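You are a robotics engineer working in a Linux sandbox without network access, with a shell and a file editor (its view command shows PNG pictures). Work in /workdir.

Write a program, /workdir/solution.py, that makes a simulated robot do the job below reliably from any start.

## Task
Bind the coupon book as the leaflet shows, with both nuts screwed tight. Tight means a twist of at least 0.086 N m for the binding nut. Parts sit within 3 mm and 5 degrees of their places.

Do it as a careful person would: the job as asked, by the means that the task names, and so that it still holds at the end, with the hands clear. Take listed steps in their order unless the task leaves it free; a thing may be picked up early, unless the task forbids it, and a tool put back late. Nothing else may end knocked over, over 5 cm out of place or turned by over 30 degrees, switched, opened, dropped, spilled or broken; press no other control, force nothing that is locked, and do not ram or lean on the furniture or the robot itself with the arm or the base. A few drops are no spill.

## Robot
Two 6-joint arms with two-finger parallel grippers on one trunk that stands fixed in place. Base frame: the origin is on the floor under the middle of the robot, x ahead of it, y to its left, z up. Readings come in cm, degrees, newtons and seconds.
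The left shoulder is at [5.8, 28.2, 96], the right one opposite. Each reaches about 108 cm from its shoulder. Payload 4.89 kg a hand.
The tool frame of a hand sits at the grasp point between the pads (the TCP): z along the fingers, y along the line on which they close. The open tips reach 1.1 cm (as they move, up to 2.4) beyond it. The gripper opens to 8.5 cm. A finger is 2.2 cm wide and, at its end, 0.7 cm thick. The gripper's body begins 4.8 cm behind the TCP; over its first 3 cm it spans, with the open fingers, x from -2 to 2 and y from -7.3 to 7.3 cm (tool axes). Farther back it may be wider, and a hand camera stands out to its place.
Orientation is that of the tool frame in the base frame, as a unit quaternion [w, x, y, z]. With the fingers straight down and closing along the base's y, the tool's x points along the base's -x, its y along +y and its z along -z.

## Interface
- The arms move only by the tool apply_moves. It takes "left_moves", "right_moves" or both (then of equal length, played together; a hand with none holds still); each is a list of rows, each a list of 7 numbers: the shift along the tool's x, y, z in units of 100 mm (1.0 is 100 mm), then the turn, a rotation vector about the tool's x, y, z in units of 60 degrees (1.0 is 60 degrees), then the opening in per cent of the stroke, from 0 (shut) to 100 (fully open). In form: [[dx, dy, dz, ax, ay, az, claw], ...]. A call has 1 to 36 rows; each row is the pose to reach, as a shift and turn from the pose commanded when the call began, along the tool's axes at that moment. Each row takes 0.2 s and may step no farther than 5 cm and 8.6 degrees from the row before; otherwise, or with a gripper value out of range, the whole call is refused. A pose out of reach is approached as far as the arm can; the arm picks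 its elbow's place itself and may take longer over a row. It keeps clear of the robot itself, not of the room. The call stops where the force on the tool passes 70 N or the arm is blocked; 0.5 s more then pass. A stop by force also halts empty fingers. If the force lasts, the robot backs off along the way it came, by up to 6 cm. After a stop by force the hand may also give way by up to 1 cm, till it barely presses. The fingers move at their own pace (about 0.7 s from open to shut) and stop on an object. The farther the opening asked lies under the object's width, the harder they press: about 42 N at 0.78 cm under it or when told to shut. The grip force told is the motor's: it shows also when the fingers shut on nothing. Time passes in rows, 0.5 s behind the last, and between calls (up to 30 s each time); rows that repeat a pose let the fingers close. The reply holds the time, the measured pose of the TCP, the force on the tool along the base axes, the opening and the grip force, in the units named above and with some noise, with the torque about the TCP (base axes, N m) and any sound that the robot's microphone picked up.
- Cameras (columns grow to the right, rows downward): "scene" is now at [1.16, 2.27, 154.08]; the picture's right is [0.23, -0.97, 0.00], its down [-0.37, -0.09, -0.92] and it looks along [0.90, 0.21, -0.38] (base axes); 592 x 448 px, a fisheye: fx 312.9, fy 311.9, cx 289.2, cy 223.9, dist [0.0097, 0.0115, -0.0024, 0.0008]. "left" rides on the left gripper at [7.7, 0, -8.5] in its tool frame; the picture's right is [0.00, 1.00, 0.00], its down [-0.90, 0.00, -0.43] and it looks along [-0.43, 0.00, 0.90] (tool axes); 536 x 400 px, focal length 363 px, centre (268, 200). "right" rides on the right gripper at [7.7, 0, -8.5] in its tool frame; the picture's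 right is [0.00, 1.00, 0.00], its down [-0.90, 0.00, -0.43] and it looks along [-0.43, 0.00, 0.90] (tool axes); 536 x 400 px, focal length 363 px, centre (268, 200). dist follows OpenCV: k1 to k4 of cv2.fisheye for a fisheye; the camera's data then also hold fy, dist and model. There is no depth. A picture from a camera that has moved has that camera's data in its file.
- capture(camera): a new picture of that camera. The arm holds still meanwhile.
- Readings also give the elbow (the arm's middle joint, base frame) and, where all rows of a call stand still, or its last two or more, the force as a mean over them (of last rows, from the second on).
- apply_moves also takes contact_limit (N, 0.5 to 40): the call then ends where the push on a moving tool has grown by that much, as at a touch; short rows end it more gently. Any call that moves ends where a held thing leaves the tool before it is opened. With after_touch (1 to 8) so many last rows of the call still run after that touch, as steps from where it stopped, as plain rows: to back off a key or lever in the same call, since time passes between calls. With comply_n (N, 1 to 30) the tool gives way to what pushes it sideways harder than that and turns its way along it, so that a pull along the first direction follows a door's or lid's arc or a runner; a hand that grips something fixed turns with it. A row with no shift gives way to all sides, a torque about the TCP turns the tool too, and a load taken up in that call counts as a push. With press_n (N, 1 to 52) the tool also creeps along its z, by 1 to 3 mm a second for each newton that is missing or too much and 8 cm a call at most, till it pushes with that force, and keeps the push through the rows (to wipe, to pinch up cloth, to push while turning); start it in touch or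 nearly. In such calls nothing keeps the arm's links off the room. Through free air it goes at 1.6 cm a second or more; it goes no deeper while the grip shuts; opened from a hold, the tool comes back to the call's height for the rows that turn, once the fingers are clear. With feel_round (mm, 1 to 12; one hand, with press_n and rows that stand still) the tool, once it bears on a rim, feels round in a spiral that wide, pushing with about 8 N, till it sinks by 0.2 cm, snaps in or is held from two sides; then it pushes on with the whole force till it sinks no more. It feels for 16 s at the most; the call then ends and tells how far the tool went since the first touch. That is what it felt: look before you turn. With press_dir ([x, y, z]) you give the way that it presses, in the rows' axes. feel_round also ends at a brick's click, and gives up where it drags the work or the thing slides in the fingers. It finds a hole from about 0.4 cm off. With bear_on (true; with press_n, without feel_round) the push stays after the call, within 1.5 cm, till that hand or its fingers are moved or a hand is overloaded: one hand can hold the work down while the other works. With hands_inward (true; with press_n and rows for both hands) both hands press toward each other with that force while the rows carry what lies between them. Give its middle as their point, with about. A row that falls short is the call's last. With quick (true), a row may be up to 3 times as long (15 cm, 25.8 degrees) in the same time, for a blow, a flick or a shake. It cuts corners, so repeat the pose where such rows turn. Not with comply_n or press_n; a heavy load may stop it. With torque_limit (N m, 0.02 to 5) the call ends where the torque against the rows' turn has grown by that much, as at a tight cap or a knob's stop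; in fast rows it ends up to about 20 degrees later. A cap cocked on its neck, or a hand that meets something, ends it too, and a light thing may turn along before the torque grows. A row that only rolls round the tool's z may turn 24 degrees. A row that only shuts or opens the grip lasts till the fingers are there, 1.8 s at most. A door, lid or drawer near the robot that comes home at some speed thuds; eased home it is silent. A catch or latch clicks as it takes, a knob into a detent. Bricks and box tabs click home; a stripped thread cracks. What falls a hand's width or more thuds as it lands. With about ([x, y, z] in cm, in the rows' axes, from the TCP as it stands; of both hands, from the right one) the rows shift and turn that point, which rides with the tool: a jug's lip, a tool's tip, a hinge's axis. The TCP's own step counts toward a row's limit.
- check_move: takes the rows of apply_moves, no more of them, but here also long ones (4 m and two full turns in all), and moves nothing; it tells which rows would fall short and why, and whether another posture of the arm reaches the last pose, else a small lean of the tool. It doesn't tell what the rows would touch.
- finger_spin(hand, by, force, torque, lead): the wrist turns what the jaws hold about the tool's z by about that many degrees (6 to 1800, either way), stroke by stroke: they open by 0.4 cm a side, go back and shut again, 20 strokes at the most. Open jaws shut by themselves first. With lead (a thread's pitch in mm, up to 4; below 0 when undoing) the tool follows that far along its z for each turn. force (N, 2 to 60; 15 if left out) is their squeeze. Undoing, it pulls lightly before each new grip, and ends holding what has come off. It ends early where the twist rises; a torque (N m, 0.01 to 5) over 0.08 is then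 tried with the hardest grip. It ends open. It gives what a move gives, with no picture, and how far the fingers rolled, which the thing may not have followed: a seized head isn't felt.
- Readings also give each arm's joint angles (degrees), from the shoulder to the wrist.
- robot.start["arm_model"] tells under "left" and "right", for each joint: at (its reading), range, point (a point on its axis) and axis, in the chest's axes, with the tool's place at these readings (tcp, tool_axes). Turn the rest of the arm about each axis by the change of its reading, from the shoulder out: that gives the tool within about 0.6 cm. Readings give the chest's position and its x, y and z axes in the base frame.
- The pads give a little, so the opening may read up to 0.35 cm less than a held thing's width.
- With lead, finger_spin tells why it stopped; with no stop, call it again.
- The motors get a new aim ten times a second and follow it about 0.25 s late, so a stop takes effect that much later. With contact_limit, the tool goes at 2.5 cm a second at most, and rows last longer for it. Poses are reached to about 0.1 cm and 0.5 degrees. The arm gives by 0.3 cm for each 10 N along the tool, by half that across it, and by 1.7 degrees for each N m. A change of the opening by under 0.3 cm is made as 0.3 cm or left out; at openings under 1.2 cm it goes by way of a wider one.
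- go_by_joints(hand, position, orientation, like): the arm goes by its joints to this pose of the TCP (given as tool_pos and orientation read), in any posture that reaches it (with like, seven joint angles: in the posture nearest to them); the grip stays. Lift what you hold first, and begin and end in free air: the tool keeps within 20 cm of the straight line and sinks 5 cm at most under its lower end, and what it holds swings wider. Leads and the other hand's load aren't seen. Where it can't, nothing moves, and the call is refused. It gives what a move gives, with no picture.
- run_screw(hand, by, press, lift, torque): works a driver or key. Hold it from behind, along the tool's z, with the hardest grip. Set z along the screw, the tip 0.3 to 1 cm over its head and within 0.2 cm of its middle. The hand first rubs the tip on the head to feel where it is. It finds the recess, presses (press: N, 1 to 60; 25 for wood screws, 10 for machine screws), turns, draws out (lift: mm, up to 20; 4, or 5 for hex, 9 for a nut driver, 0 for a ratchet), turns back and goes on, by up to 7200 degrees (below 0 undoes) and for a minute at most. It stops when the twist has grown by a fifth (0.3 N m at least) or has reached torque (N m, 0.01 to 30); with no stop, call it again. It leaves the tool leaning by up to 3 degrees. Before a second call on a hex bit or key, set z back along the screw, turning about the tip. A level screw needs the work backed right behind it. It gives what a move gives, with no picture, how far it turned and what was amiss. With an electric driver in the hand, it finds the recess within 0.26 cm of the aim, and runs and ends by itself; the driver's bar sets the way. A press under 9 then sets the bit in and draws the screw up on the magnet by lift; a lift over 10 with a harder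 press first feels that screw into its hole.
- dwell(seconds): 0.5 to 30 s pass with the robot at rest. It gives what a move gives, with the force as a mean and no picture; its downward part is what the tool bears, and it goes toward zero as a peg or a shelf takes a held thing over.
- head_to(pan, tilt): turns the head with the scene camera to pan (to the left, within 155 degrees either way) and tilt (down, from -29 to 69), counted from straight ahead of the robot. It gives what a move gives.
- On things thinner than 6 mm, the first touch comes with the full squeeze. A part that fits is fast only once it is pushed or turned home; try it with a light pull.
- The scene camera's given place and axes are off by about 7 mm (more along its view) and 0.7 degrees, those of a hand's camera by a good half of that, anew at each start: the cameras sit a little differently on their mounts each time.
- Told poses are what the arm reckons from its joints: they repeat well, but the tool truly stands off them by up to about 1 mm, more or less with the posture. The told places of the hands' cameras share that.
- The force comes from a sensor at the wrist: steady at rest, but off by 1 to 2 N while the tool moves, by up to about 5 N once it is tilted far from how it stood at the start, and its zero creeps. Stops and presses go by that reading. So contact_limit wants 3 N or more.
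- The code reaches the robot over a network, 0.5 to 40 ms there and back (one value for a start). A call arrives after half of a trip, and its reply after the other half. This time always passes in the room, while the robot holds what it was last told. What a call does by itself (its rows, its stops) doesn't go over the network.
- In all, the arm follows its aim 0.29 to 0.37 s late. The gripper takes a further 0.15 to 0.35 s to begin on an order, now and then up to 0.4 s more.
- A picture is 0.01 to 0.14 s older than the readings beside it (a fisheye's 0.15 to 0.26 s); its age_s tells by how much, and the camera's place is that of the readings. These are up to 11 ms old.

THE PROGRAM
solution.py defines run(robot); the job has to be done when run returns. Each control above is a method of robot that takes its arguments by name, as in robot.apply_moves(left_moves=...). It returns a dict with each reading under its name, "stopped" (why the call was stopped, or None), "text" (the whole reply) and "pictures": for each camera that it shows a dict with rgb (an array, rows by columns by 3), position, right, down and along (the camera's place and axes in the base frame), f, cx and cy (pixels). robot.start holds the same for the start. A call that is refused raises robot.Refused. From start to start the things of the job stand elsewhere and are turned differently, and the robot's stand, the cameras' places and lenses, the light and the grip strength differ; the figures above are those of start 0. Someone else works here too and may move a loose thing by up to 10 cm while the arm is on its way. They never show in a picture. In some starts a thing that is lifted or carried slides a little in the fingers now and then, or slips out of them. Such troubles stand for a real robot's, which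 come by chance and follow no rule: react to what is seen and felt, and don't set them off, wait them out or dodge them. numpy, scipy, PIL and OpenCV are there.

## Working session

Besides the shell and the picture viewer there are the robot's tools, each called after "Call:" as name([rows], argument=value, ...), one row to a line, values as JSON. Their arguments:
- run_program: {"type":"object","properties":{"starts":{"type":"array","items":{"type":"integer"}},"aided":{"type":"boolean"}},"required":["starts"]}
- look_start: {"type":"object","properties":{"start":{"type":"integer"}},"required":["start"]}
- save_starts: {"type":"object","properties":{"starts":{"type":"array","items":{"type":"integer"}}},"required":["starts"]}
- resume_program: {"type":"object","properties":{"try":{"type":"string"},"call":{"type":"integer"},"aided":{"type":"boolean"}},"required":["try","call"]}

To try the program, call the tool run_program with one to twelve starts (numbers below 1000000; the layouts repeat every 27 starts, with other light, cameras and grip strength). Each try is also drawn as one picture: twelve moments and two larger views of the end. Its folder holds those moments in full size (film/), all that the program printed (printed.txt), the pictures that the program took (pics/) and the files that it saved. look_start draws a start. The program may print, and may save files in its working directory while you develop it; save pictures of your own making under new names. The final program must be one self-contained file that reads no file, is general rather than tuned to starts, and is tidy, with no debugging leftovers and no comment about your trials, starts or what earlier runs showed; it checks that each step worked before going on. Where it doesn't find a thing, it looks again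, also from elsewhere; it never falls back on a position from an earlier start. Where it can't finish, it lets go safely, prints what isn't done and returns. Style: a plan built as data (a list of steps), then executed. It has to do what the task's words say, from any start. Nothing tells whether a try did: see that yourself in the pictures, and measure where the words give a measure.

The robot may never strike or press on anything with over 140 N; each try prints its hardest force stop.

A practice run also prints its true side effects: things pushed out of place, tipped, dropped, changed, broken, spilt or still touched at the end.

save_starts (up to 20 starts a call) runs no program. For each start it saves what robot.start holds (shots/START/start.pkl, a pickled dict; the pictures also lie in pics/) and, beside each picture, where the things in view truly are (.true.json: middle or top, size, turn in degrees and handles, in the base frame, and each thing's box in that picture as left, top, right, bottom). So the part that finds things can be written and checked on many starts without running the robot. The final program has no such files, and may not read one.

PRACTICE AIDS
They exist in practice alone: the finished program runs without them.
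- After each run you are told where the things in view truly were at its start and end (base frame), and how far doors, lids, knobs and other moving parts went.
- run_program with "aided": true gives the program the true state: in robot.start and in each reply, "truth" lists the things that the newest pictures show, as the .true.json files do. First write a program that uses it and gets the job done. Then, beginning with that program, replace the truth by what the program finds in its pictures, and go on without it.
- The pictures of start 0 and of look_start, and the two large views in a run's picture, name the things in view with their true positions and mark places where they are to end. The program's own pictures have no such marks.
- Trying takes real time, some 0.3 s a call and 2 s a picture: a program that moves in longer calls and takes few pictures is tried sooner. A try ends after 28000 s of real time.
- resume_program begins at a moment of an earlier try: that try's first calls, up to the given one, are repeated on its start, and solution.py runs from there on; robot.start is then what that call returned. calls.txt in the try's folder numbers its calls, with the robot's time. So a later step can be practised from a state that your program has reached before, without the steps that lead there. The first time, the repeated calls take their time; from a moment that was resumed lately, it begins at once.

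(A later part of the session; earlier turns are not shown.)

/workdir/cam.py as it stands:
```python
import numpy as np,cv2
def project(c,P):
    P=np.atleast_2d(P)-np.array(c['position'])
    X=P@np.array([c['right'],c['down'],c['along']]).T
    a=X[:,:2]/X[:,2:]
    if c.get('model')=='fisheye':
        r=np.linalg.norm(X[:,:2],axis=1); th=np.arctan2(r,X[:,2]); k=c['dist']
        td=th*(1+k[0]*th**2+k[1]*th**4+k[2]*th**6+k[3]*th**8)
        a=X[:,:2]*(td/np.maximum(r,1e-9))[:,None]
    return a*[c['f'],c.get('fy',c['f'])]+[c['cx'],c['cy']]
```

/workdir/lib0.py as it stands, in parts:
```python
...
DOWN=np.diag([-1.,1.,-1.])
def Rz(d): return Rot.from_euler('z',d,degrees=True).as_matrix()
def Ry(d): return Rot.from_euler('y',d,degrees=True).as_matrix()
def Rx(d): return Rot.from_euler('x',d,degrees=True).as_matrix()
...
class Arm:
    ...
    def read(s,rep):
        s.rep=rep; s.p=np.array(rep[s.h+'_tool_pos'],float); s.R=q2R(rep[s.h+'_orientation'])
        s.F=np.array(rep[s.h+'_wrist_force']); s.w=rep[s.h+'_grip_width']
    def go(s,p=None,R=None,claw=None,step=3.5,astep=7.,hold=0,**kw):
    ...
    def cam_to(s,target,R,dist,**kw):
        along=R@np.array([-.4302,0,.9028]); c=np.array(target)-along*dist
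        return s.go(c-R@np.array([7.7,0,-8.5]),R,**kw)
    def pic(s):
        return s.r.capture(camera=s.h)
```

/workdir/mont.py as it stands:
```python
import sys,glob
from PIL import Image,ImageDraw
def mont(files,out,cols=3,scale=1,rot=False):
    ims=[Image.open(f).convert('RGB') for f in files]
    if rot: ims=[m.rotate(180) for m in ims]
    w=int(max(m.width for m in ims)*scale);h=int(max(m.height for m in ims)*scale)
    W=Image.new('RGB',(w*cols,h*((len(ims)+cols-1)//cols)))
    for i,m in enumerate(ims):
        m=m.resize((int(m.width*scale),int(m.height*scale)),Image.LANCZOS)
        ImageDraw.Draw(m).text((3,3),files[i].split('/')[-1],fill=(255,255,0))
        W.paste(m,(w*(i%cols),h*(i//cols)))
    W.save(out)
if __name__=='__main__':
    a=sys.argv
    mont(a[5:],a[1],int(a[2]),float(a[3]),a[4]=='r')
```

```bash
cd /workdir; grep -v -E '^(right joints|chest|head|1.0\])' runs/005_start1/printed.txt | cut -c1-220; f=($(ls runs/005_start1/pics/*right.png)); echo ${#f[@]}; python3 mont.py v/a.png 3 1 n ${f[@]:11:12}
```

```text
   err [0.   0.06 0.02] [0.11 0.34 0.23]
   err [ 0.07 -0.03  0.02] [-0.23 -0.11 -0.34]
touch 100 43.4 stopped in row 19 (right hand): the force on the tool changed by as much as was asked; the commanded pose now lies on the row's line, as far along as the tool got [ 72.   -27.97  75.75] F [-0.7 -0.3  0.8] 
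   dwell 44.4 None [ 72.   -27.97  75.76] F [-0.9 -0.7  0.6] M [0.06, -0.13, -0.01] w 8.51 0.0 []
   err [-0.02  0.04  0.01] [0.34 0.   0.34]
   err [ 0.02 -0.11  0.01] [ 0.    0.23 -0.23]
touch 75 51.2 stopped in row 15 (right hand): the force on the tool changed by as much as was asked; the commanded pose now lies on the row's line, as far along as the tool got [ 71.98 -28.03  76.42] F [-0.5 -0.2  0.6] M
   dwell 52.2 None [ 71.98 -28.03  76.42] F [-0.2 -0.2  0.2] M [-0.01, -0.06, 0.0] w 6.44 0.1 []
   err [-0.07 -0.02 -0.02] [-0.23 -0.34 -0.11]
   err [0.11 0.   0.01] [ 0.11  0.11 -0.11]
touch 55 58.4 stopped in row 11 (right hand): the force on the tool changed by as much as was asked; the commanded pose now lies on the row's line, as far along as the tool got [ 72.05 -27.98  76.77] F [-0.8 -0.7  0.6] M
   dwell 59.4 None [ 72.05 -27.98  76.78] F [-1.1 -0.8  0.5] M [0.1, -0.14, -0.01] w 4.72 0.0 []
   err [-0.07  0.02  0.03] [0.11 0.11 0.34]
   err [ 0.06  0.02 -0.05] [ 0.11  0.11 -0.11]
touch 22 65.2 stopped in row 9 (right hand): the force on the tool changed by as much as was asked; the commanded pose now lies on the row's line, as far along as the tool got [ 72.02 -27.97  77.05] F [-0.5  0.   0.7] M 
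   dwell 66.2 None [ 72.02 -27.97  77.05] F [-0.7 -0.1  0.5] M [0.0, -0.13, -0.01] w 1.85 0.5 []
   err [0.02 0.04 0.05] [-0.23 -0.34 -0.11]
   err [ 0.05  0.05 -0.07] [ 0.11  0.11 -0.11]
touch 0 71.8 stopped in row 9 (right hand): the force on the tool changed by as much as was asked; the commanded pose now lies on the row's line, as far along as the tool got [ 72.01 -27.97  77.01] F [-0.6  0.6  0.7] M [
   dwell 72.8 None [ 72.01 -27.96  77.01] F [-0.7  0.3  0.2] M [-0.04, -0.1, 0.0] w 0.0 32.5 []
push 79.5 None [ 75.93 -19.82  77.1 ] F [-1.6  0.7  0.4] M [-0.1, -0.21, -0.03] w 0.0 32.3 []
[{'name': 'blue coupon', 'centre': [76.3, 1.7, 75.6], 'size': [14.8, 5.7, 0.2], 'yaw': -90.0, 'tilt': 0, 'foot_top_z': [75.5, 75.7]}, {'name': 'green coupon', 'centre': [67.4, -41.3, 75.6], 'size': [14.8, 5.7, 0.2], 'yaw
   err [-0.03  0.02  0.01] [-0.32  0.16 -0.16]
   err [ 0.03 -0.06 -0.01] [ 0.08 -0.08 -0.16]
   err [ 0.    0.1  -0.01] [ 0.08 -0.08 -0.16]
close 72 90.0 None [ 67.4  -43.    77.19] F [-0.4  0.4  0.1] M [-0.06, -0.06, -0.01] w 6.17 0.1 []
close 69 91.5 None [ 67.39 -43.    77.19] F [-0.4  0.2  0.2] M [-0.04, -0.08, -0.01] w 5.84 0.1 []
close 66 93.0 None [ 67.39 -43.    77.2 ] F [-0.5  0.2  0.6] M [-0.01, -0.08, -0.01] w 5.68 3.9 []
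close 63 94.6 None [ 67.39 -43.    77.21] F [-0.4  0.3  0.6] M [-0.04, -0.06, -0.01] w 5.68 20.3 []
close 60 96.1 None [ 67.39 -43.    77.21] F [-0.4  0.2  0.5] M [-0.03, -0.05, -0.01] w 5.68 25.7 []
close 55 97.5 None [ 67.39 -43.    77.22] F [-0.4  0.2  0.2] M [-0.04, -0.06, -0.01] w 5.68 42.9 []
[{'name': 'blue coupon', 'centre': [76.3, 1.7, 75.6], 'size': [14.8, 5.7, 0.2], 'yaw': -90.0, 'tilt': 0, 'foot_top_z': [75.5, 75.7]}, {'name': 'green coupon', 'centre': [67.5, -41.3, 80.7], 'size': [14.8, 5.7, 0.2], 'yaw
21
```

View /workdir/v/a.png

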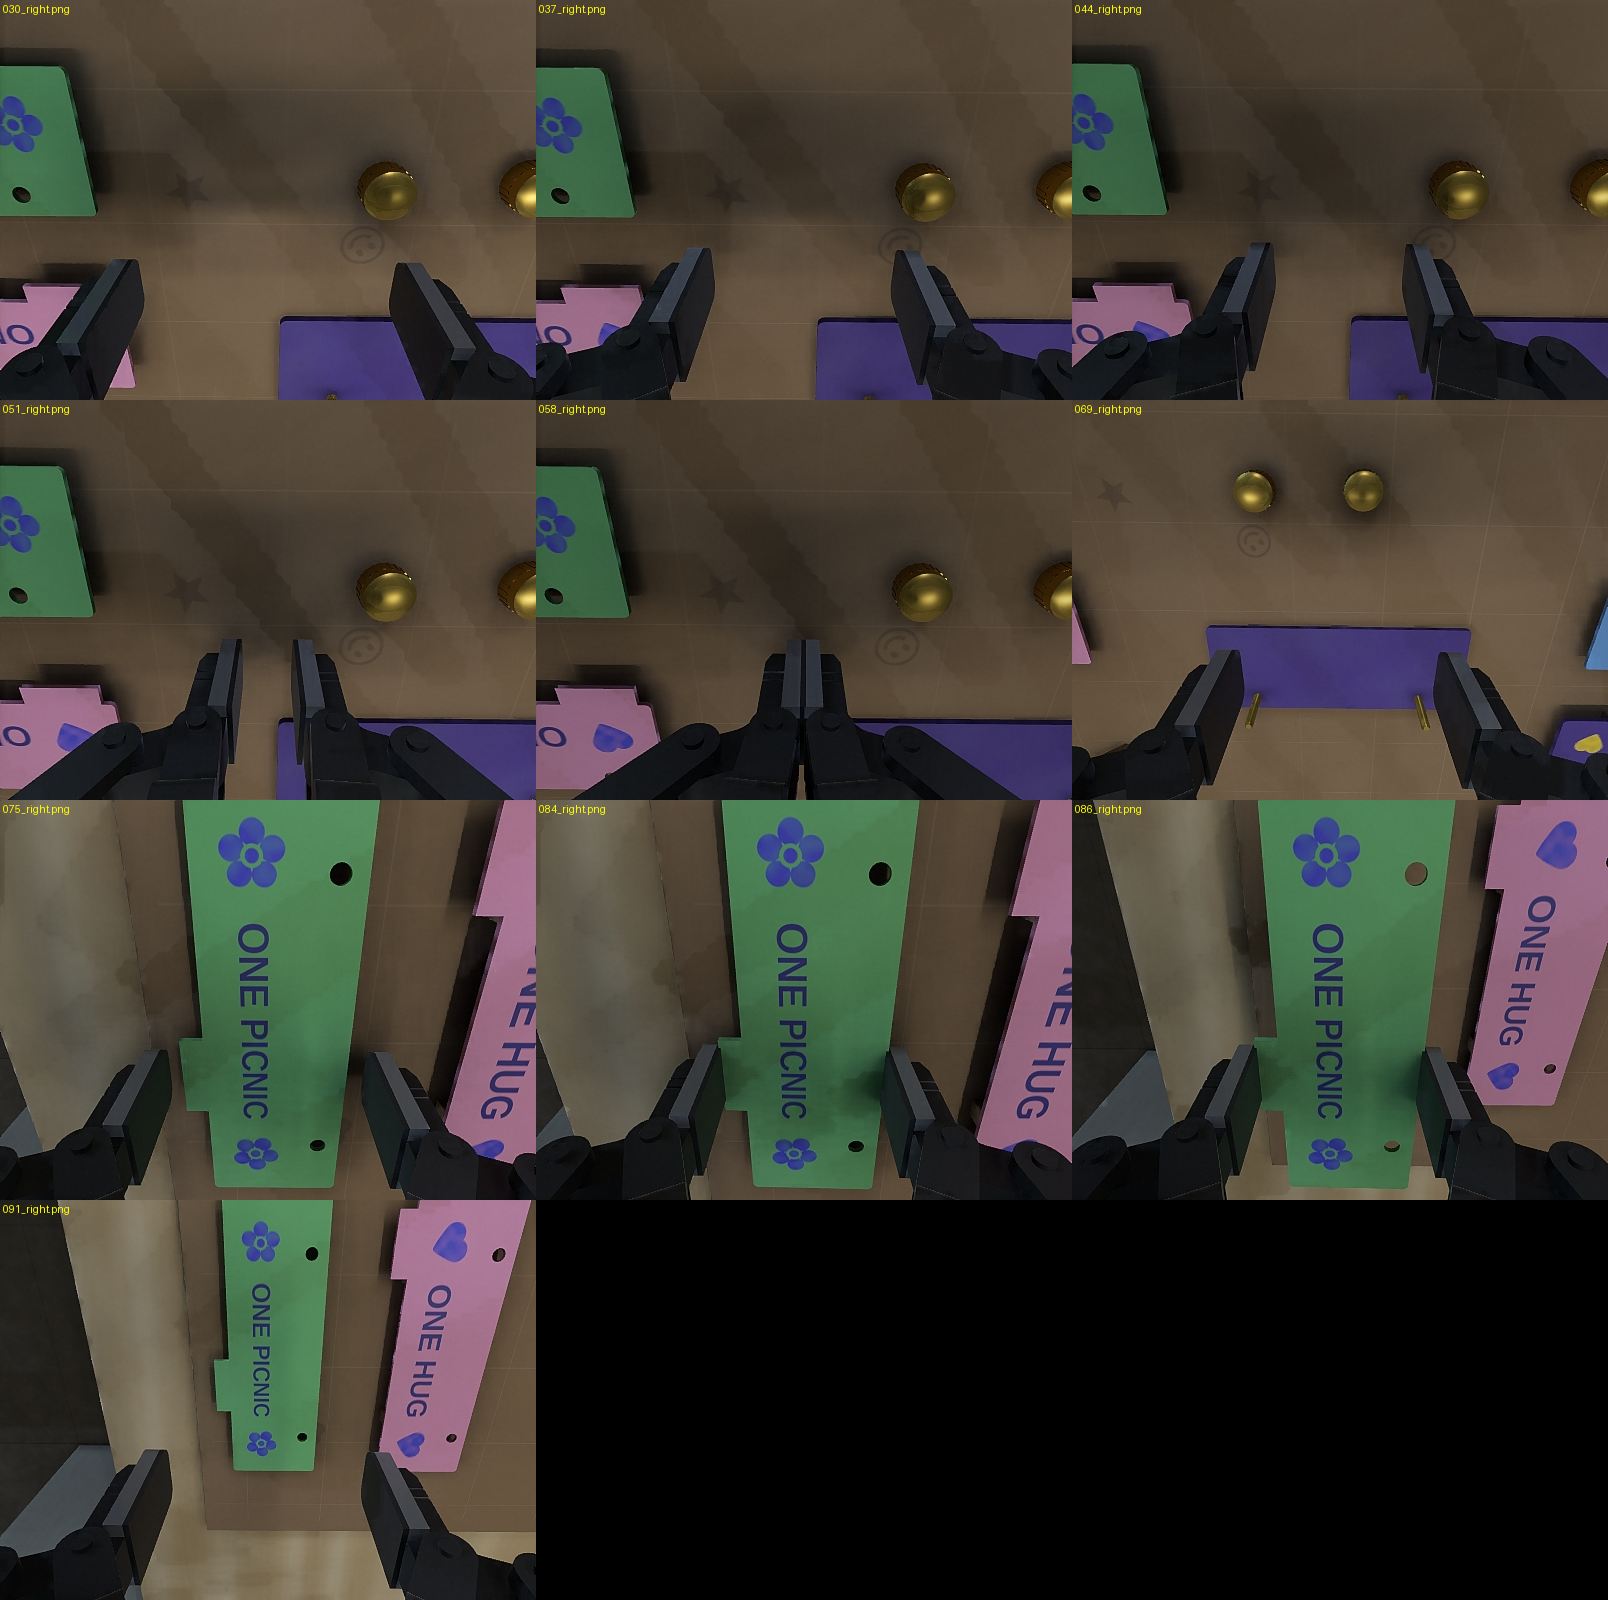

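```bash
cd /workdir; cat lib0.py > solution.py; cat >> solution.py <<'E'
def run(robot):
    A=Arm(robot,'right')
    R=Rx(20)@Rz(-90)@DOWN
    A.go([80,-20,82],R)
    def mv(tag,rows,**kw):
        p0,R0=A.p.copy(),A.R.copy()
        A.read(robot.apply_moves(right_moves=[[r[0]/10,r[1]/10,r[2]/10,r[3]/60,r[4]/60,r[5]/60,100] for r in rows],**kw))
        print(tag,rows[-1],len(rows),'d',np.round(R0.T@(A.p-p0),2),np.round(Rot.from_matrix(R0.T@A.R).as_rotvec(degrees=True),1),'abs',A.p,A.rep['time'])
    for i in range(3): mv('zero',[[0]*6])
    for d in [.005,.02,.02,.02,.02,-.02,-.02,.05,.05,.05,-.05,-.05,-.05,.1,.1,-.1,-.1]: mv('x',[[d,0,0,0,0,0]])
    for d in [.02,.02,.05,.05,-.05,-.05,.1,-.1]: mv('y',[[0,d,0,0,0,0]]*3)
    for d in [.1,.1,.3,-.3,-.1]: mv('rz',[[0,0,0,0,0,d]])
    for d in [1,-1,1,-1,1,-1]: mv('z',[[0,0,d,0,0,0]])
    for d in [1,-1,1,-1]: mv('zslow',[[0,0,d*k/10,0,0,0] for k in range(1,11)])
    for d in [.1,.1,.1,.1,.1,.1]: mv('z',[[0,0,d,0,0,0]])
    for d in [.3,.3,.3,.3]: mv('zc',[[0,0,d,0,0,0]],contact_limit=5)
E
```

```text
(no output)
```

Call:
run_program(starts=[1])

```text
start 1: the program ran to its end; ended at 60 s after 54 calls; force stops 0; side effects: none; picture: runs/006_start1/film.png
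truly, at the start (base frame, cm): blue coupon middle [76.3, 1.7, 75.6], turned -90.0 degrees; green coupon middle [67.4, -41.3, 75.6], turned -90.0 degrees; yellow coupon middle [67.5, 1.7, 75.6], turned -90.0 degrees; pink coupon middle [76.2, -41.3, 75.6], turned -90.0 degrees; front cover middle [85.5, 1.7, 75.6], turned -90.0 degrees; binding bar middle [90.8, -40.2, 75.0], turned 120.0 degrees; binding nut middle [69.4, -18.7, 75.2], turned 80.0 degrees; binding nut middle [69.5, -23.8, 75.2], turned -21.0 degrees; back cover middle [78.7, -19.8, 76.0], turned -90.0 degrees; brown work board middle [78.7, -19.8, 74.7], turned -90.0 degrees; coupon book leaflet middle [108.6, -19.1, 87.3], turned -94.0 degrees
truly, at the end (base frame, cm): blue coupon middle [76.3, 1.7, 75.6], turned -90.0 degrees; green coupon middle [67.4, -41.3, 75.6], turned -90.0 degrees; yellow coupon middle [67.5, 1.7, 75.6], turned -90.0 degrees; pink coupon middle [76.2, -41.3, 75.6], turned -90.0 degrees; front cover middle [85.5, 1.7, 75.6], turned -90.0 degrees; binding bar middle [90.8, -40.2, 75.0], turned 120.0 degrees; binding nut middle [69.4, -18.7, 75.2], turned 80.0 degrees; binding nut middle [69.5, -23.8, 75.2], turned -21.0 degrees; back cover middle [78.7, -19.8, 76.0], turned -90.0 degrees; brown work board middle [78.7, -19.8, 74.7], turned -90.0 degrees; coupon book leaflet middle [108.6, -19.1, 87.3], turned -94.0 degrees
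[ 0.04 -0.09  0.  ] [0. 0. 0.] abs [ 79.99 -19.89  82.03] 28.3
y [0, 0.1, 0, 0, 0, 0] 3 d [-0.04  0.1  -0.  ] [0. 0. 0.] abs [ 80.09 -19.93  82.02] 29.6
y [0, -0.1, 0, 0, 0, 0] 3 d [ 0.05 -0.07  0.02] [0. 0. 0.] abs [ 80.02 -19.88  82.02] 30.9
rz [0, 0, 0, 0, 0, 0.1] 1 d [-0.    0.    0.01] [0. 0. 0.] abs [ 80.02 -19.88  82.01] 31.7
rz [0, 0, 0, 0, 0, 0.1] 1 d [0. 0. 0.] [0. 0. 0.] abs [ 80.02 -19.88  82.01] 32.6
rz [0, 0, 0, 0, 0, 0.3] 1 d [ 0.   -0.01 -0.01] [-0.3 -0.   0.5] abs [ 80.01 -19.88  82.02] 33.4
rz [0, 0, 0, 0, 0, -0.3] 1 d [-0.    0.    0.01] [0. 0. 0.] abs [ 80.01 -19.88  82.01] 34.3
rz [0, 0, 0, 0, 0, -0.1] 1 d [0.   0.01 0.  ] [ 0.3  0.  -0.5] abs [ 80.02 -19.88  82.01] 35.2
z [0, 0, 1, 0, 0, 0] 1 d [-0.05 -0.04  0.99] [0. 0. 0.] abs [ 79.98 -19.59  81.06] 36.0
z [0, 0, -1, 0, 0, 0] 1 d [ 0.06  0.05 -0.98] [0. 0. 0.] abs [ 80.03 -19.86  82.  ] 36.9
z [0, 0, 1, 0, 0, 0] 1 d [-0.04 -0.02  0.96] [0. 0. 0.] abs [ 80.01 -19.57  81.08] 37.8
z [0, 0, -1, 0, 0, 0] 1 d [-0.03 -0.02 -0.95] [0. 0. 0.] abs [ 79.99 -19.92  81.96] 38.6
z [0, 0, 1, 0, 0, 0] 1 d [0.02 0.02 0.92] [0. 0. 0.] abs [ 80.01 -19.59  81.1 ] 39.5
z [0, 0, -1, 0, 0, 0] 1 d [-0.02 -0.02 -0.97] [0. 0. 0.] abs [ 79.99 -19.94  82.  ] 40.3
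zslow [0, 0, 1.0, 0, 0, 0] 10 d [0.03 0.02 1.02] [0. 0. 0.] abs [ 80.01 -19.57  81.05] 43.0
zslow [0, 0, -1.0, 0, 0, 0] 10 d [-0.03 -0.02 -1.03] [0. 0. 0.] abs [ 79.99 -19.95  82.01] 45.7
zslow [0, 0, 1.0, 0, 0, 0] 10 d [0.02 0.02 1.02] [0. 0. 0.] abs [ 80.01 -19.59  81.06] 48.3
zslow [0, 0, -1.0, 0, 0, 0] 10 d [ 0.01 -0.05 -1.03] [0. 0. 0.] abs [ 79.96 -19.93  82.03] 51.0
z [0, 0, 0.1, 0, 0, 0] 1 d [0.06 0.08 0.13] [0. 0. 0.] abs [ 80.04 -19.83  81.93] 51.9
z [0, 0, 0.1, 0, 0, 0] 1 d [-0.02 -0.01  0.09] [0. 0. 0.] abs [ 80.03 -19.82  81.84] 52.7
z [0, 0, 0.1, 0, 0, 0] 1 d [-0.05  0.01  0.12] [0. 0. 0.] abs [ 80.04 -19.83  81.71] 53.6
z [0, 0, 0.1, 0, 0, 0] 1 d [-0.02 -0.02  0.08] [0. 0. 0.] abs [ 80.02 -19.82  81.63] 54.4
z [0, 0, 0.1, 0, 0, 0] 1 d [0.04 0.05 0.13] [0. 0. 0.] abs [ 80.07 -19.74  81.52] 55.3
z [0, 0, 0.1, 0, 0, 0] 1 d [ 0.   -0.06  0.12] [0. 0. 0.] abs [ 80.01 -19.7   81.41] 56.2
zc [0, 0, 0.3, 0, 0, 0] 1 d [-0.02  0.04  0.27] [0. 0. 0.] abs [ 80.05 -19.63  81.15] 57.0
zc [0, 0, 0.3, 0, 0, 0] 1 d [ 0.03 -0.02  0.29] [0. 0. 0.] abs [ 80.03 -19.5   80.89] 57.9
zc [0, 0, 0.3, 0, 0, 0] 1 d [0.01 0.   0.33] [0. 0. 0.] abs [ 80.03 -19.38  80.58] 58.8
zc [0, 0, 0.3, 0, 0, 0] 1 d [-0.   -0.02  0.33] [0. 0. 0.] abs [ 80.01 -19.27  80.27] 59.6
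```

```bash
cd /workdir; cat $(ls -d runs/* | tail -1)/printed.txt | head -12
```

```text
zero [0, 0, 0, 0, 0, 0] 1 d [-0.01 -0.03 -0.03] [0. 0. 0.] abs [ 79.96 -19.97  82.02] 4.3
zero [0, 0, 0, 0, 0, 0] 1 d [-0.    0.    0.01] [0. 0. 0.] abs [ 79.96 -19.97  82.01] 5.2
zero [0, 0, 0, 0, 0, 0] 1 d [0. 0. 0.] [0. 0. 0.] abs [ 79.96 -19.97  82.01] 6.1
x [0.005, 0, 0, 0, 0, 0] 1 d [0. 0. 0.] [0. 0. 0.] abs [ 79.96 -19.97  82.01] 6.9
x [0.02, 0, 0, 0, 0, 0] 1 d [0. 0. 0.] [0. 0. 0.] abs [ 79.96 -19.97  82.01] 7.8
x [0.02, 0, 0, 0, 0, 0] 1 d [0.09 0.06 0.02] [0. 0. 0.] abs [ 80.02 -19.88  82.02] 8.7
x [0.02, 0, 0, 0, 0, 0] 1 d [0. 0. 0.] [0. 0. 0.] abs [ 80.02 -19.88  82.02] 9.5
x [0.02, 0, 0, 0, 0, 0] 1 d [0. 0. 0.] [0. 0. 0.] abs [ 80.02 -19.88  82.02] 10.4
x [-0.02, 0, 0, 0, 0, 0] 1 d [0. 0. 0.] [0. 0. 0.] abs [ 80.02 -19.88  82.02] 11.2
x [-0.02, 0, 0, 0, 0, 0] 1 d [0. 0. 0.] [0. 0. 0.] abs [ 80.02 -19.88  82.02] 12.1
x [0.05, 0, 0, 0, 0, 0] 1 d [0. 0. 0.] [0. 0. 0.] abs [ 80.02 -19.88  82.02] 13.0
x [0.05, 0, 0, 0, 0, 0] 1 d [0. 0. 0.] [0. 0. 0.] abs [ 80.02 -19.88  82.02] 13.8
```

```bash
cd /workdir; cat lib0.py > solution.py; cat >> solution.py <<'E'
def run(robot):
    A=Arm(robot,'right'); L=Arm(robot,'left')
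    def look(A,t,yaw,tilt,d,lean=0):
        R=Ry(-lean)@Rx(tilt)@Rz(yaw)@DOWN
        A.cam_to(t,R,d,hold=3); A.pic()
    b=[78.7,-9.8,75.5]
    for yaw,tilt in [(0,0),(-90,0),(-90,25),(90,-25),(90,0)]: look(A,b,yaw,tilt,17)
    look(A,[80.7,-14.8,76.5],0,0,14.5,35)
    A.go(A.p+[0,0,5])
    for t in [[67.4,-31.3,75.7],[76.2,-31.3,75.7],[86.7,-27.8,75.5]]:
        for yaw,tilt in [(0,0),(-90,25),(90,0)]: look(A,t,yaw,tilt,17)
    A.go(A.p+[0,0,5])
    for yaw,tilt,lean in [(0,0,0),(-90,25,0),(0,0,35)]: look(A,[67.2,-8.8,75.4],yaw,tilt,14.5,lean)
    A.go([60,-35,95],DOWN)
    for t in [[67.5,11.7,75.7],[76.3,11.7,75.7],[85.5,11.7,75.8]]:
        for yaw,tilt in [(0,0),(90,-25),(-90,0)]: look(L,t,yaw,tilt,17)
    L.go(L.p+[0,0,8])
E
```

```text
(no output)
```

Call:
run_program(starts=[4])

```text
start 4: the program ran to its end; ended at 111 s after 58 calls; force stops 0; side effects: none; picture: runs/007_start4/film.png
truly, at the start (base frame, cm): blue coupon middle [76.3, 11.7, 75.6], turned -90.0 degrees; green coupon middle [67.4, -31.3, 75.6], turned -90.0 degrees; yellow coupon middle [67.5, 11.7, 75.6], turned -90.0 degrees; pink coupon middle [76.2, -31.3, 75.6], turned -90.0 degrees; front cover middle [85.5, 11.7, 75.6], turned -90.0 degrees; binding bar middle [86.7, -27.8, 75.0], turned -116.0 degrees; binding nut middle [67.2, -8.8, 75.2], turned 77.0 degrees; binding nut middle [69.6, -4.1, 75.2], turned -153.0 degrees; back cover middle [78.7, -9.8, 76.0], turned -90.0 degrees; brown work board middle [78.7, -9.8, 74.7], turned -90.0 degrees
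truly, at the end (base frame, cm): blue coupon middle [76.3, 11.7, 75.6], turned -90.0 degrees; green coupon middle [67.4, -31.3, 75.6], turned -90.0 degrees; yellow coupon middle [67.5, 11.7, 75.6], turned -90.0 degrees; pink coupon middle [76.2, -31.3, 75.6], turned -90.0 degrees; front cover middle [85.5, 11.7, 75.6], turned -90.0 degrees; binding bar middle [86.7, -27.8, 75.0], turned -116.0 degrees; back cover middle [78.7, -9.8, 76.0], turned -90.0 degrees; brown work board middle [78.7, -9.8, 74.7], turned -90.0 degrees; coupon book leaflet middle [109.9, -6.9, 87.3], turned -92.0 degrees
```

```bash
cd /workdir; f=($(ls runs/007_start4/pics/*right.png)); g=($(ls runs/007_start4/pics/*left.png)); echo ${f[@]##*/} ${g[@]##*/}; python3 mont.py v/a.png 3 1 n ${f[3]} ${f[4]} ${f[6]} ${f[14]} ${f[16]} ${f[18]} ${g[2]} ${g[5]} ${g[8]}
```

```text
000_right.png 002_right.png 005_right.png 007_right.png 009_right.png 012_right.png 015_right.png 018_right.png 021_right.png 024_right.png 026_right.png 029_right.png 031_right.png 033_right.png 036_right.png 039_right.png 042_right.png 045_right.png 047_right.png 000_left.png 051_left.png 054_left.png 056_left.png 059_left.png 061_left.png 064_left.png 066_left.png 069_left.png 071_left.png
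```

View /workdir/v/a.png

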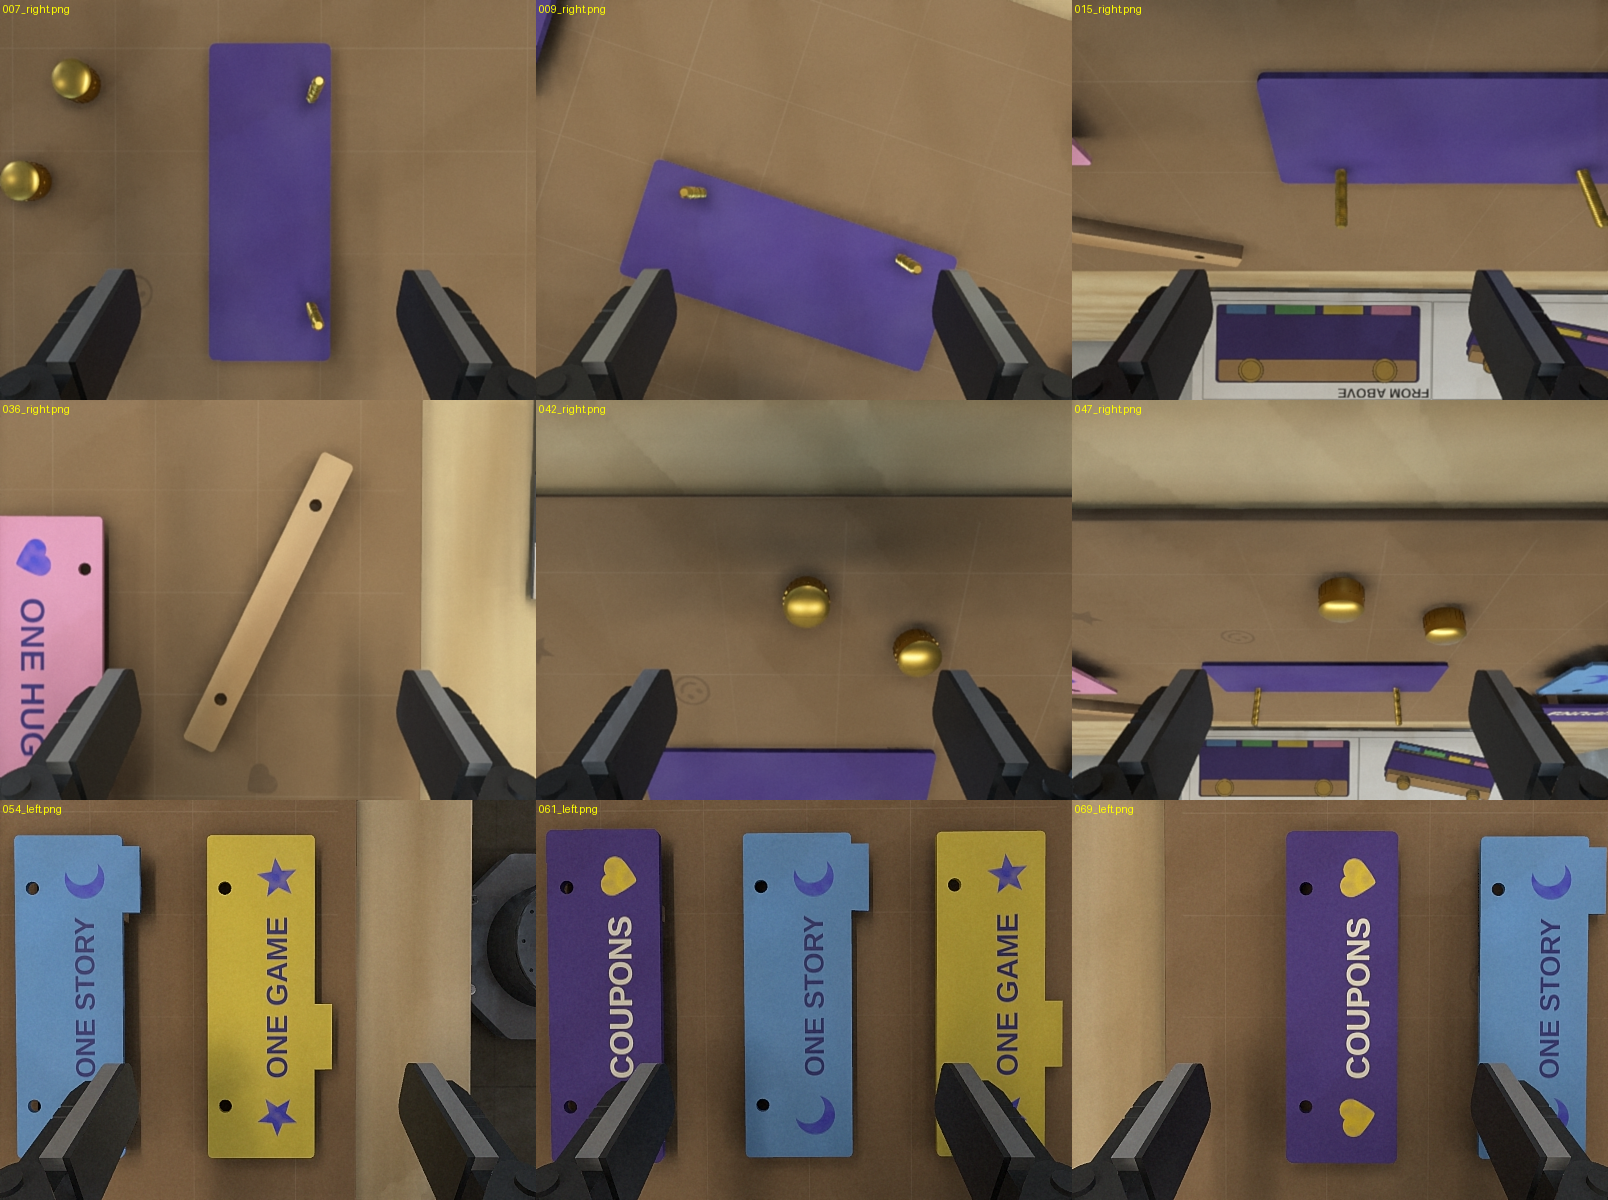

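```bash
cd /workdir; cat > dims.py <<'E'
import numpy as np,cv2,json,glob
from scipy.optimize import least_squares
from scipy.ndimage import map_coordinates
from scipy.spatial.transform import Rotation as Rot
D='runs/007_start4/pics/'
def load(n):
    c=json.load(open(D+n+'.json')); c['rgb']=cv2.GaussianBlur(cv2.imread(D+n+'.png')[...,::-1].astype(np.float32),(0,0),.7); c['A']=np.array([c['right'],c['down'],c['along']]); c['h']=n.split('_')[1]; return c
def proj(c,cal,P):
    X=(P-c['position'])@c['A'].T
    X=(X-cal[:3])@Rot.from_rotvec(cal[3:]).as_matrix()
    return X[:,:2]/X[:,2:]*c['f']+[c['cx'],c['cy']]
# dims: far, near, half, tabx, ty0, ty1, hs, hr
def pts(d,tab,holes=True,dense=1):
    far,near,half,tx,t0,t1,hs,hr=d
    P=[];N=[]
    s=np.linspace(-.93,.93,40)
    for k in s: P.append([far,k*half]);N.append([1,0])
    for k in s:
        y=k*7.4
        if tab is not None and abs(y-tab)<1.9: continue
        P.append([-near,k*half]);N.append([-1,0])
    for sg in(-1,1):
        for k in np.linspace(.15,.85,12): P.append([far-k*(far+near),sg*half]);N.append([0,sg])
    if tab is not None:
        for k in np.linspace(.15,.85,8): P.append([-tx,t0+k*(t1-t0)]);N.append([-1,0])
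        for k in (.35,.5,.65):
            P.append([-near-k*(tx-near),t0]);N.append([0,-1]);P.append([-near-k*(tx-near),t1]);N.append([0,1])
    if holes:
        for sg in(-1,1):
            for a in np.arange(20)*np.pi/10: P.append([hr*np.cos(a),sg*hs+hr*np.sin(a)]);N.append([-np.cos(a),-np.sin(a)])
    return np.c_[P,np.zeros(len(P))],np.c_[N,np.zeros(len(P))]
def cd(t): return [.8,4.15,7.4,4.95,t-1.5,t+1.5,5,.3]
parts={'back':([80.7,-9.8,74.9,0],[.9,4.9,7.6,0,0,0,5,.3],None,['002_right','005_right','007_right','009_right','012_right']),
'green':([69.45,-31.3,75.7,0],cd(-1.8),-1.8,['018_right','021_right','024_right']),
'pink':([78.25,-31.3,75.7,0],cd(5.4),5.4,['026_right','029_right','031_right']),
'bar':([86.7,-27.8,75.5,np.radians(-26)],[.8,.8,7.4,0,0,0,5,.3],None,['033_right','036_right','039_right']),
'yellow':([69.55,11.7,75.7,0],cd(1.8),1.8,['051_left','054_left','056_left']),
'blue':([78.35,11.7,75.7,0],cd(-5.4),-5.4,['059_left','061_left','064_left']),
'front':([87.15,11.7,75.8,0],[.9,4.2,7.6,0,0,0,5,.3],None,['066_left','069_left','071_left'])}
names=list(parts); V={n:[load(v) for v in parts[n][3]] for n in names}
x=np.r_[np.zeros(12),np.concatenate([np.r_[parts[n][0],parts[n][1]] for n in names])]; x0=x.copy()
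def world(x,i):
    q=x[12+12*i:24+12*i]; P,N=pts(q[4:],parts[names[i]][2],names[i]!='back'); R=Rot.from_rotvec([0,0,q[3]]).as_matrix()
    return P@R.T+q[:3],N@R.T
cal=lambda x,c: x[:6] if c['h']=='right' else x[6:12]
for L in [14,12,8,5,3,3]:
    obs=[]
    for i,n in enumerate(names):
        P,N=world(x,i)
        for c in V[n]:
            p=proj(c,cal(x,c),P); T=np.cross([0,0,1],N); t=proj(c,cal(x,c),P+.01*T)-p; nn=np.c_[t[:,1],-t[:,0]]; nn/=np.linalg.norm(nn,axis=1)[:,None]
            nn*=np.sign(((proj(c,cal(x,c),P+.01*N)-p)*nn).sum(1))[:,None]
            view=np.array(c['position'])-P; view/=np.linalg.norm(view,axis=1)[:,None]
            ok=((view*N).sum(1)<.08)&(p>L+2).all(1)&(p<[534-L,398-L]).all(1)&~((p[:,1]>255)&(abs(p[:,0]-268)>110))
            if L>6 and n!='back': ok[-40:]=False
            s=np.arange(-L,L+.01,.25); q=p[:,None]+s[None,:,None]*nn[:,None]
            pr=np.stack([map_coordinates(c['rgb'][...,k],[q[...,1],q[...,0]],order=3) for k in range(3)],-1)
            if L>6: pr=pr/pr.sum(-1,keepdims=True)*300 if n!='bar' else pr
            g=np.linalg.norm(np.gradient(pr,axis=1),axis=-1); k=g[:,1:-1].argmax(1)+1; r=np.arange(len(k))
            o=.5*(g[r,k-1]-g[r,k+1])/(g[r,k-1]-2*g[r,k]+g[r,k+1]-1e-9)
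            e=p+((s[k]+.25*np.clip(o,-1,1))[:,None])*nn
            obs.append((i,c,ok,e[ok],nn[ok]))
    def res(x):
        W=[world(x,i)[0] for i in range(len(names))]
        r=[((proj(c,cal(x,c),W[i][ok])-e)*nn).sum(1) for i,c,ok,e,nn in obs]
        w=np.r_[[1,1,1,50,50,50]*2,np.tile([.1,.1,30,.1]+[.5 if L<6 else 100]*8,len(names))]
        return np.r_[np.concatenate(r),(x-x0)*w]
    x=least_squares(res,x,loss='cauchy',f_scale=L/8).x
    print(L,np.median(abs(res(x))))
np.set_printoptions(precision=3,suppress=True,linewidth=150)
print(x[:3],np.degrees(x[3:6]),x[6:9],np.degrees(x[9:12]))
for i,n in enumerate(names): print(n,x[12+12*i:24+12*i])
np.save('cal4.npy',x)
E
time python3 dims.py
```

```text
14 0.1912055644814477
12 0.17585474070535223
8 0.16723695450425408
5 0.15384894061527407
3 0.14210147450619512
3 0.1416906315730903
[ 0.017 -0.147  0.072] [ 0.018 -0.072 -0.306] [ 0.038 -0.006  0.272] [-0.513 -0.059  0.214]
back [80.734 -9.745 74.9    0.001  0.922  4.921  7.635  0.     0.     0.     5.     0.3  ]
green [ 69.529 -31.26   75.734   0.001   0.813   4.115   7.415   4.911  -3.309  -0.273   5.008   0.284]
pink [ 78.345 -31.25   75.717   0.001   0.823   4.121   7.43    4.911   3.9     6.924   5.008   0.276]
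bar [ 86.734 -27.745  75.602  -0.451   0.815   0.808   7.406  -0.      0.     -0.      5.007   0.288]
yellow [69.46  11.728 75.752 -0.004  0.801  4.126  7.419  4.92   0.281  3.307  5.007  0.295]
blue [78.286 11.724 75.721 -0.004  0.808  4.122  7.428  4.926 -6.93  -3.9    5.019  0.297]
front [87.09  11.721 75.799 -0.004  0.924  4.223  7.643  0.    -0.     0.     5.016  0.289]
real	0m18.565s
user	0m24.747s
sys	0m0.261s
```

```bash
cd /workdir; cat lib0.py > solution.py; cat >> solution.py <<'E'
from scipy.spatial.transform import Rotation as Rot
N={(72.2,11.2,74.9):5,(94.8,-24.1,75.0):7,(95.0,19.4,74.9):7,(65.8,5.0,74.6):10,(66.9,-10.9,74.9):15,(94.8,-12.8,75.0):0}
def run(robot):
    A=Arm(robot,'right'); L=Arm(robot,'left')
    lay={55.33:5,61.2:7,56.93:10,69.81:15,67.88:0}[min([55.33,61.2,56.93,69.81,67.88],key=lambda v:abs(v-L.p[0]))]
    A.go([55,-35,100]); L.go([55,35,100])
    for t,k in N.items():
        if k!=lay: continue
        H=L if t[1]>0 else A; s=1 if H is L else -1
        H.go([t[0]-12,t[1],90],DOWN)
        for yaw,tilt,lean in [(0,0,0),(0,0,30),(90*s,-25*s,10),(-70*s,-20*s,10),(-60*s,0,0)]:
            R=Ry(-lean)@Rx(tilt)@Rz(yaw)@DOWN
            if yaw==-70*s: H.go(H.p+[-5,0,5],DOWN)
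            H.cam_to(t,R,15,hold=2); r=H.pic()
        H.go([55,35*s,100],DOWN)
E
```

```text
(no output)
```

Call:
run_program(starts=[0,5,7,10,15])

```text
start 0: the program ran to its end; ended at 27 s after 15 calls; force stops 0; side effects: none; picture: runs/008_start0/film.png
truly, at the start (base frame, cm): blue coupon middle [76.3, 6.7, 75.6], turned -90.0 degrees; green coupon middle [67.4, -36.3, 75.6], turned -90.0 degrees; yellow coupon middle [67.5, 6.7, 75.6], turned -90.0 degrees; pink coupon middle [76.2, -36.3, 75.6], turned -90.0 degrees; front cover middle [85.5, 6.7, 75.6], turned -90.0 degrees; binding bar middle [86.2, -41.3, 75.0], turned -61.0 degrees; binding nut middle [94.8, -12.8, 75.0], turned -93.0 degrees; binding nut middle [93.1, -33.8, 75.2], turned 122.0 degrees; back cover middle [78.7, -14.8, 76.0], turned -90.0 degrees; brown work board middle [78.7, -14.8, 74.7], turned -90.0 degrees
truly, at the end (base frame, cm): blue coupon middle [76.3, 6.7, 75.6], turned -90.0 degrees; green coupon middle [67.4, -36.3, 75.6], turned -90.0 degrees; yellow coupon middle [67.5, 6.7, 75.6], turned -90.0 degrees; pink coupon middle [76.2, -36.3, 75.6], turned -90.0 degrees; front cover middle [85.5, 6.7, 75.6], turned -90.0 degrees; binding bar middle [86.2, -41.3, 75.0], turned -61.0 degrees; binding nut middle [93.1, -33.8, 75.2], turned 122.0 degrees; back cover middle [78.7, -14.8, 76.0], turned -90.0 degrees; brown work board middle [78.7, -14.8, 74.7], turned -90.0 degrees

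start 5: the program ran to its end; ended at 25 s after 15 calls; force stops 0; side effects: none; picture: runs/008_start5/film.png
truly, at the start (base frame, cm): blue coupon middle [86.3, 21.7, 75.6], turned -90.0 degrees; green coupon middle [77.4, -21.3, 75.6], turned -90.0 degrees; yellow coupon middle [77.5, 21.7, 75.6], turned -90.0 degrees; pink coupon middle [86.2, -21.3, 75.6], turned -90.0 degrees; front cover middle [95.5, 21.7, 75.6], turned -90.0 degrees; binding bar middle [92.9, -24.1, 75.0], turned -81.0 degrees; binding nut middle [84.7, -10.3, 75.2], turned -33.0 degrees; binding nut middle [72.2, 11.2, 74.9], turned -75.0 degrees; back cover middle [88.7, 0.2, 76.0], turned -90.0 degrees; brown work board middle [88.7, 0.2, 74.7], turned -90.0 degrees
truly, at the end (base frame, cm): blue coupon middle [86.3, 21.7, 75.6], turned -90.0 degrees; green coupon middle [77.4, -21.3, 75.6], turned -90.0 degrees; yellow coupon middle [77.5, 21.7, 75.6], turned -90.0 degrees; pink coupon middle [86.2, -21.3, 75.6], turned -90.0 degrees; front cover middle [95.5, 21.7, 75.6], turned -90.0 degrees; binding bar middle [92.9, -24.1, 75.0], turned -81.0 degrees; binding nut middle [72.2, 11.2, 74.9], turned -75.0 degrees

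start 7: the program ran to its end; ended at 49 s after 28 calls; force stops 0; side effects: none; picture: runs/008_start7/film.png
truly, at the start (base frame, cm): blue coupon middle [76.3, 16.7, 75.6], turned -90.0 degrees; green coupon middle [67.4, -26.3, 75.6], turned -90.0 degrees; yellow coupon middle [67.5, 16.7, 75.6], turned -90.0 degrees; pink coupon middle [76.2, -26.3, 75.6], turned -90.0 degrees; front cover middle [85.5, 16.7, 75.6], turned -90.0 degrees; binding bar middle [64.0, -6.2, 75.0], turned 84.0 degrees; binding nut middle [94.8, -24.1, 75.0], turned -160.0 degrees; binding nut middle [95.0, 19.4, 74.9], turned 49.0 degrees; back cover middle [78.7, -4.8, 76.0], turned -90.0 degrees; brown work board middle [78.7, -4.8, 74.7], turned -90.0 degrees
truly, at the end (base frame, cm): blue coupon middle [76.3, 16.7, 75.6], turned -90.0 degrees; green coupon middle [67.4, -26.3, 75.6], turned -90.0 degrees; yellow coupon middle [67.5, 16.7, 75.6], turned -90.0 degrees; pink coupon middle [76.2, -26.3, 75.6], turned -90.0 degrees; front cover middle [85.5, 16.7, 75.6], turned -90.0 degrees; binding bar middle [64.0, -6.2, 75.0], turned 84.0 degrees; binding nut middle [94.8, -24.1, 75.0], turned -160.0 degrees; binding nut middle [95.0, 19.4, 74.9], turned 49.0 degrees

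start 10: the program ran to its end; ended at 26 s after 15 calls; force stops 0; side effects: none; picture: runs/008_start10/film.png
truly, at the start (base frame, cm): blue coupon middle [81.3, 6.7, 75.6], turned -90.0 degrees; green coupon middle [72.4, -36.3, 75.6], turned -90.0 degrees; yellow coupon middle [72.5, 6.7, 75.6], turned -90.0 degrees; pink coupon middle [81.2, -36.3, 75.6], turned -90.0 degrees; front cover middle [90.5, 6.7, 75.6], turned -90.0 degrees; binding bar middle [75.6, -12.8, 75.0], turned -80.0 degrees; binding nut middle [65.8, 5.0, 74.6], turned 89.0 degrees; back cover middle [83.7, -14.8, 76.0], turned -90.0 degrees; brown work board middle [83.7, -14.8, 74.7], turned -90.0 degrees
truly, at the end (base frame, cm): blue coupon middle [81.3, 6.7, 75.6], turned -90.0 degrees; green coupon middle [72.4, -36.3, 75.6], turned -90.0 degrees; yellow coupon middle [72.5, 6.7, 75.6], turned -90.0 degrees; pink coupon middle [81.2, -36.3, 75.6], turned -90.0 degrees; front cover middle [90.5, 6.7, 75.6], turned -90.0 degrees; binding bar middle [75.6, -12.8, 75.0], turned -80.0 degrees; binding nut middle [65.2, -0.9, 74.6], turned 83.0 degrees; back cover middle [83.7, -14.8, 76.0], turned -90.0 degrees; brown work board middle [83.7, -14.8, 74.7], turned -90.0 degrees

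start 15: the program ran to its end; ended at 25 s after 15 calls; force stops 0; side effects: none; picture: runs/008_start15/film.png
truly, at the start (base frame, cm): blue coupon middle [81.3, 6.7, 75.6], turned -90.0 degrees; green coupon middle [72.4, -36.3, 75.6], turned -90.0 degrees; yellow coupon middle [72.5, 6.7, 75.6], turned -90.0 degrees; pink coupon middle [81.2, -36.3, 75.6], turned -90.0 degrees; front cover middle [90.5, 6.7, 75.6], turned -90.0 degrees; binding bar middle [93.7, -33.9, 75.0], turned -168.0 degrees; binding nut middle [66.9, -10.9, 74.9], turned 71.0 degrees; binding nut middle [93.7, -22.4, 75.2], turned -99.0 degrees; back cover middle [83.7, -14.8, 76.0], turned -90.0 degrees; brown work board middle [83.7, -14.8, 74.7], turned -90.0 degrees
truly, at the end (base frame, cm): blue coupon middle [81.3, 6.7, 75.6], turned -90.0 degrees; green coupon middle [72.4, -36.3, 75.6], turned -90.0 degrees; yellow coupon middle [72.5, 6.7, 75.6], turned -90.0 degrees; pink coupon middle [81.2, -36.3, 75.6], turned -90.0 degrees; front cover middle [90.5, 6.7, 75.6], turned -90.0 degrees; binding bar middle [93.7, -33.9, 75.0], turned -168.0 degrees; binding nut middle [66.9, -10.9, 74.9], turned 71.0 degrees; binding nut middle [93.7, -22.4, 75.2], turned -99.0 degrees; back cover middle [83.7, -14.8, 76.0], turned -90.0 degrees; brown work board middle [83.7, -14.8, 74.7], turned -90.0 degrees
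```

```bash
cd /workdir; python3 - <<'E'
import glob,json,cv2,numpy as np
from cam import *
N={(72.2,11.2,74.9):5,(94.8,-24.1,75.0):7,(95.0,19.4,74.9):7,(65.8,5.0,74.6):10,(66.9,-10.9,74.9):15,(94.8,-12.8,75.0):0,(67.2,-8.8,75.2):4}
rows=[]
for t,k in N.items():
    h='left' if t[1]>0 else 'right'
    fs=sorted(glob.glob(f'runs/008_start{k}/pics/*{h}.png'))[1:6] if k!=4 else ['runs/007_start4/pics/%03d_right.png'%i for i in (42,45,47,7,15)]
    row=[]
    for j,f in enumerate(fs):
        c=json.load(open(f[:-3]+'json')); im=cv2.imread(f); p=project(c,t if not(k==4 and j>2) else [80.7,-14.8 if j==4 else -4.8,76.2])[0]
        z=cv2.getRectSubPix(im,(80,66),tuple(p.astype(float))); z=cv2.resize(z,None,fx=3.2,fy=3.2,interpolation=cv2.INTER_CUBIC)
        cv2.putText(z,str(k),(3,15),0,.5,(255,255,255)); row.append(z)
    rows.append(np.hstack(row))
cv2.imwrite('v/a.png',np.vstack(rows))
E
```

```text
(no output)
```

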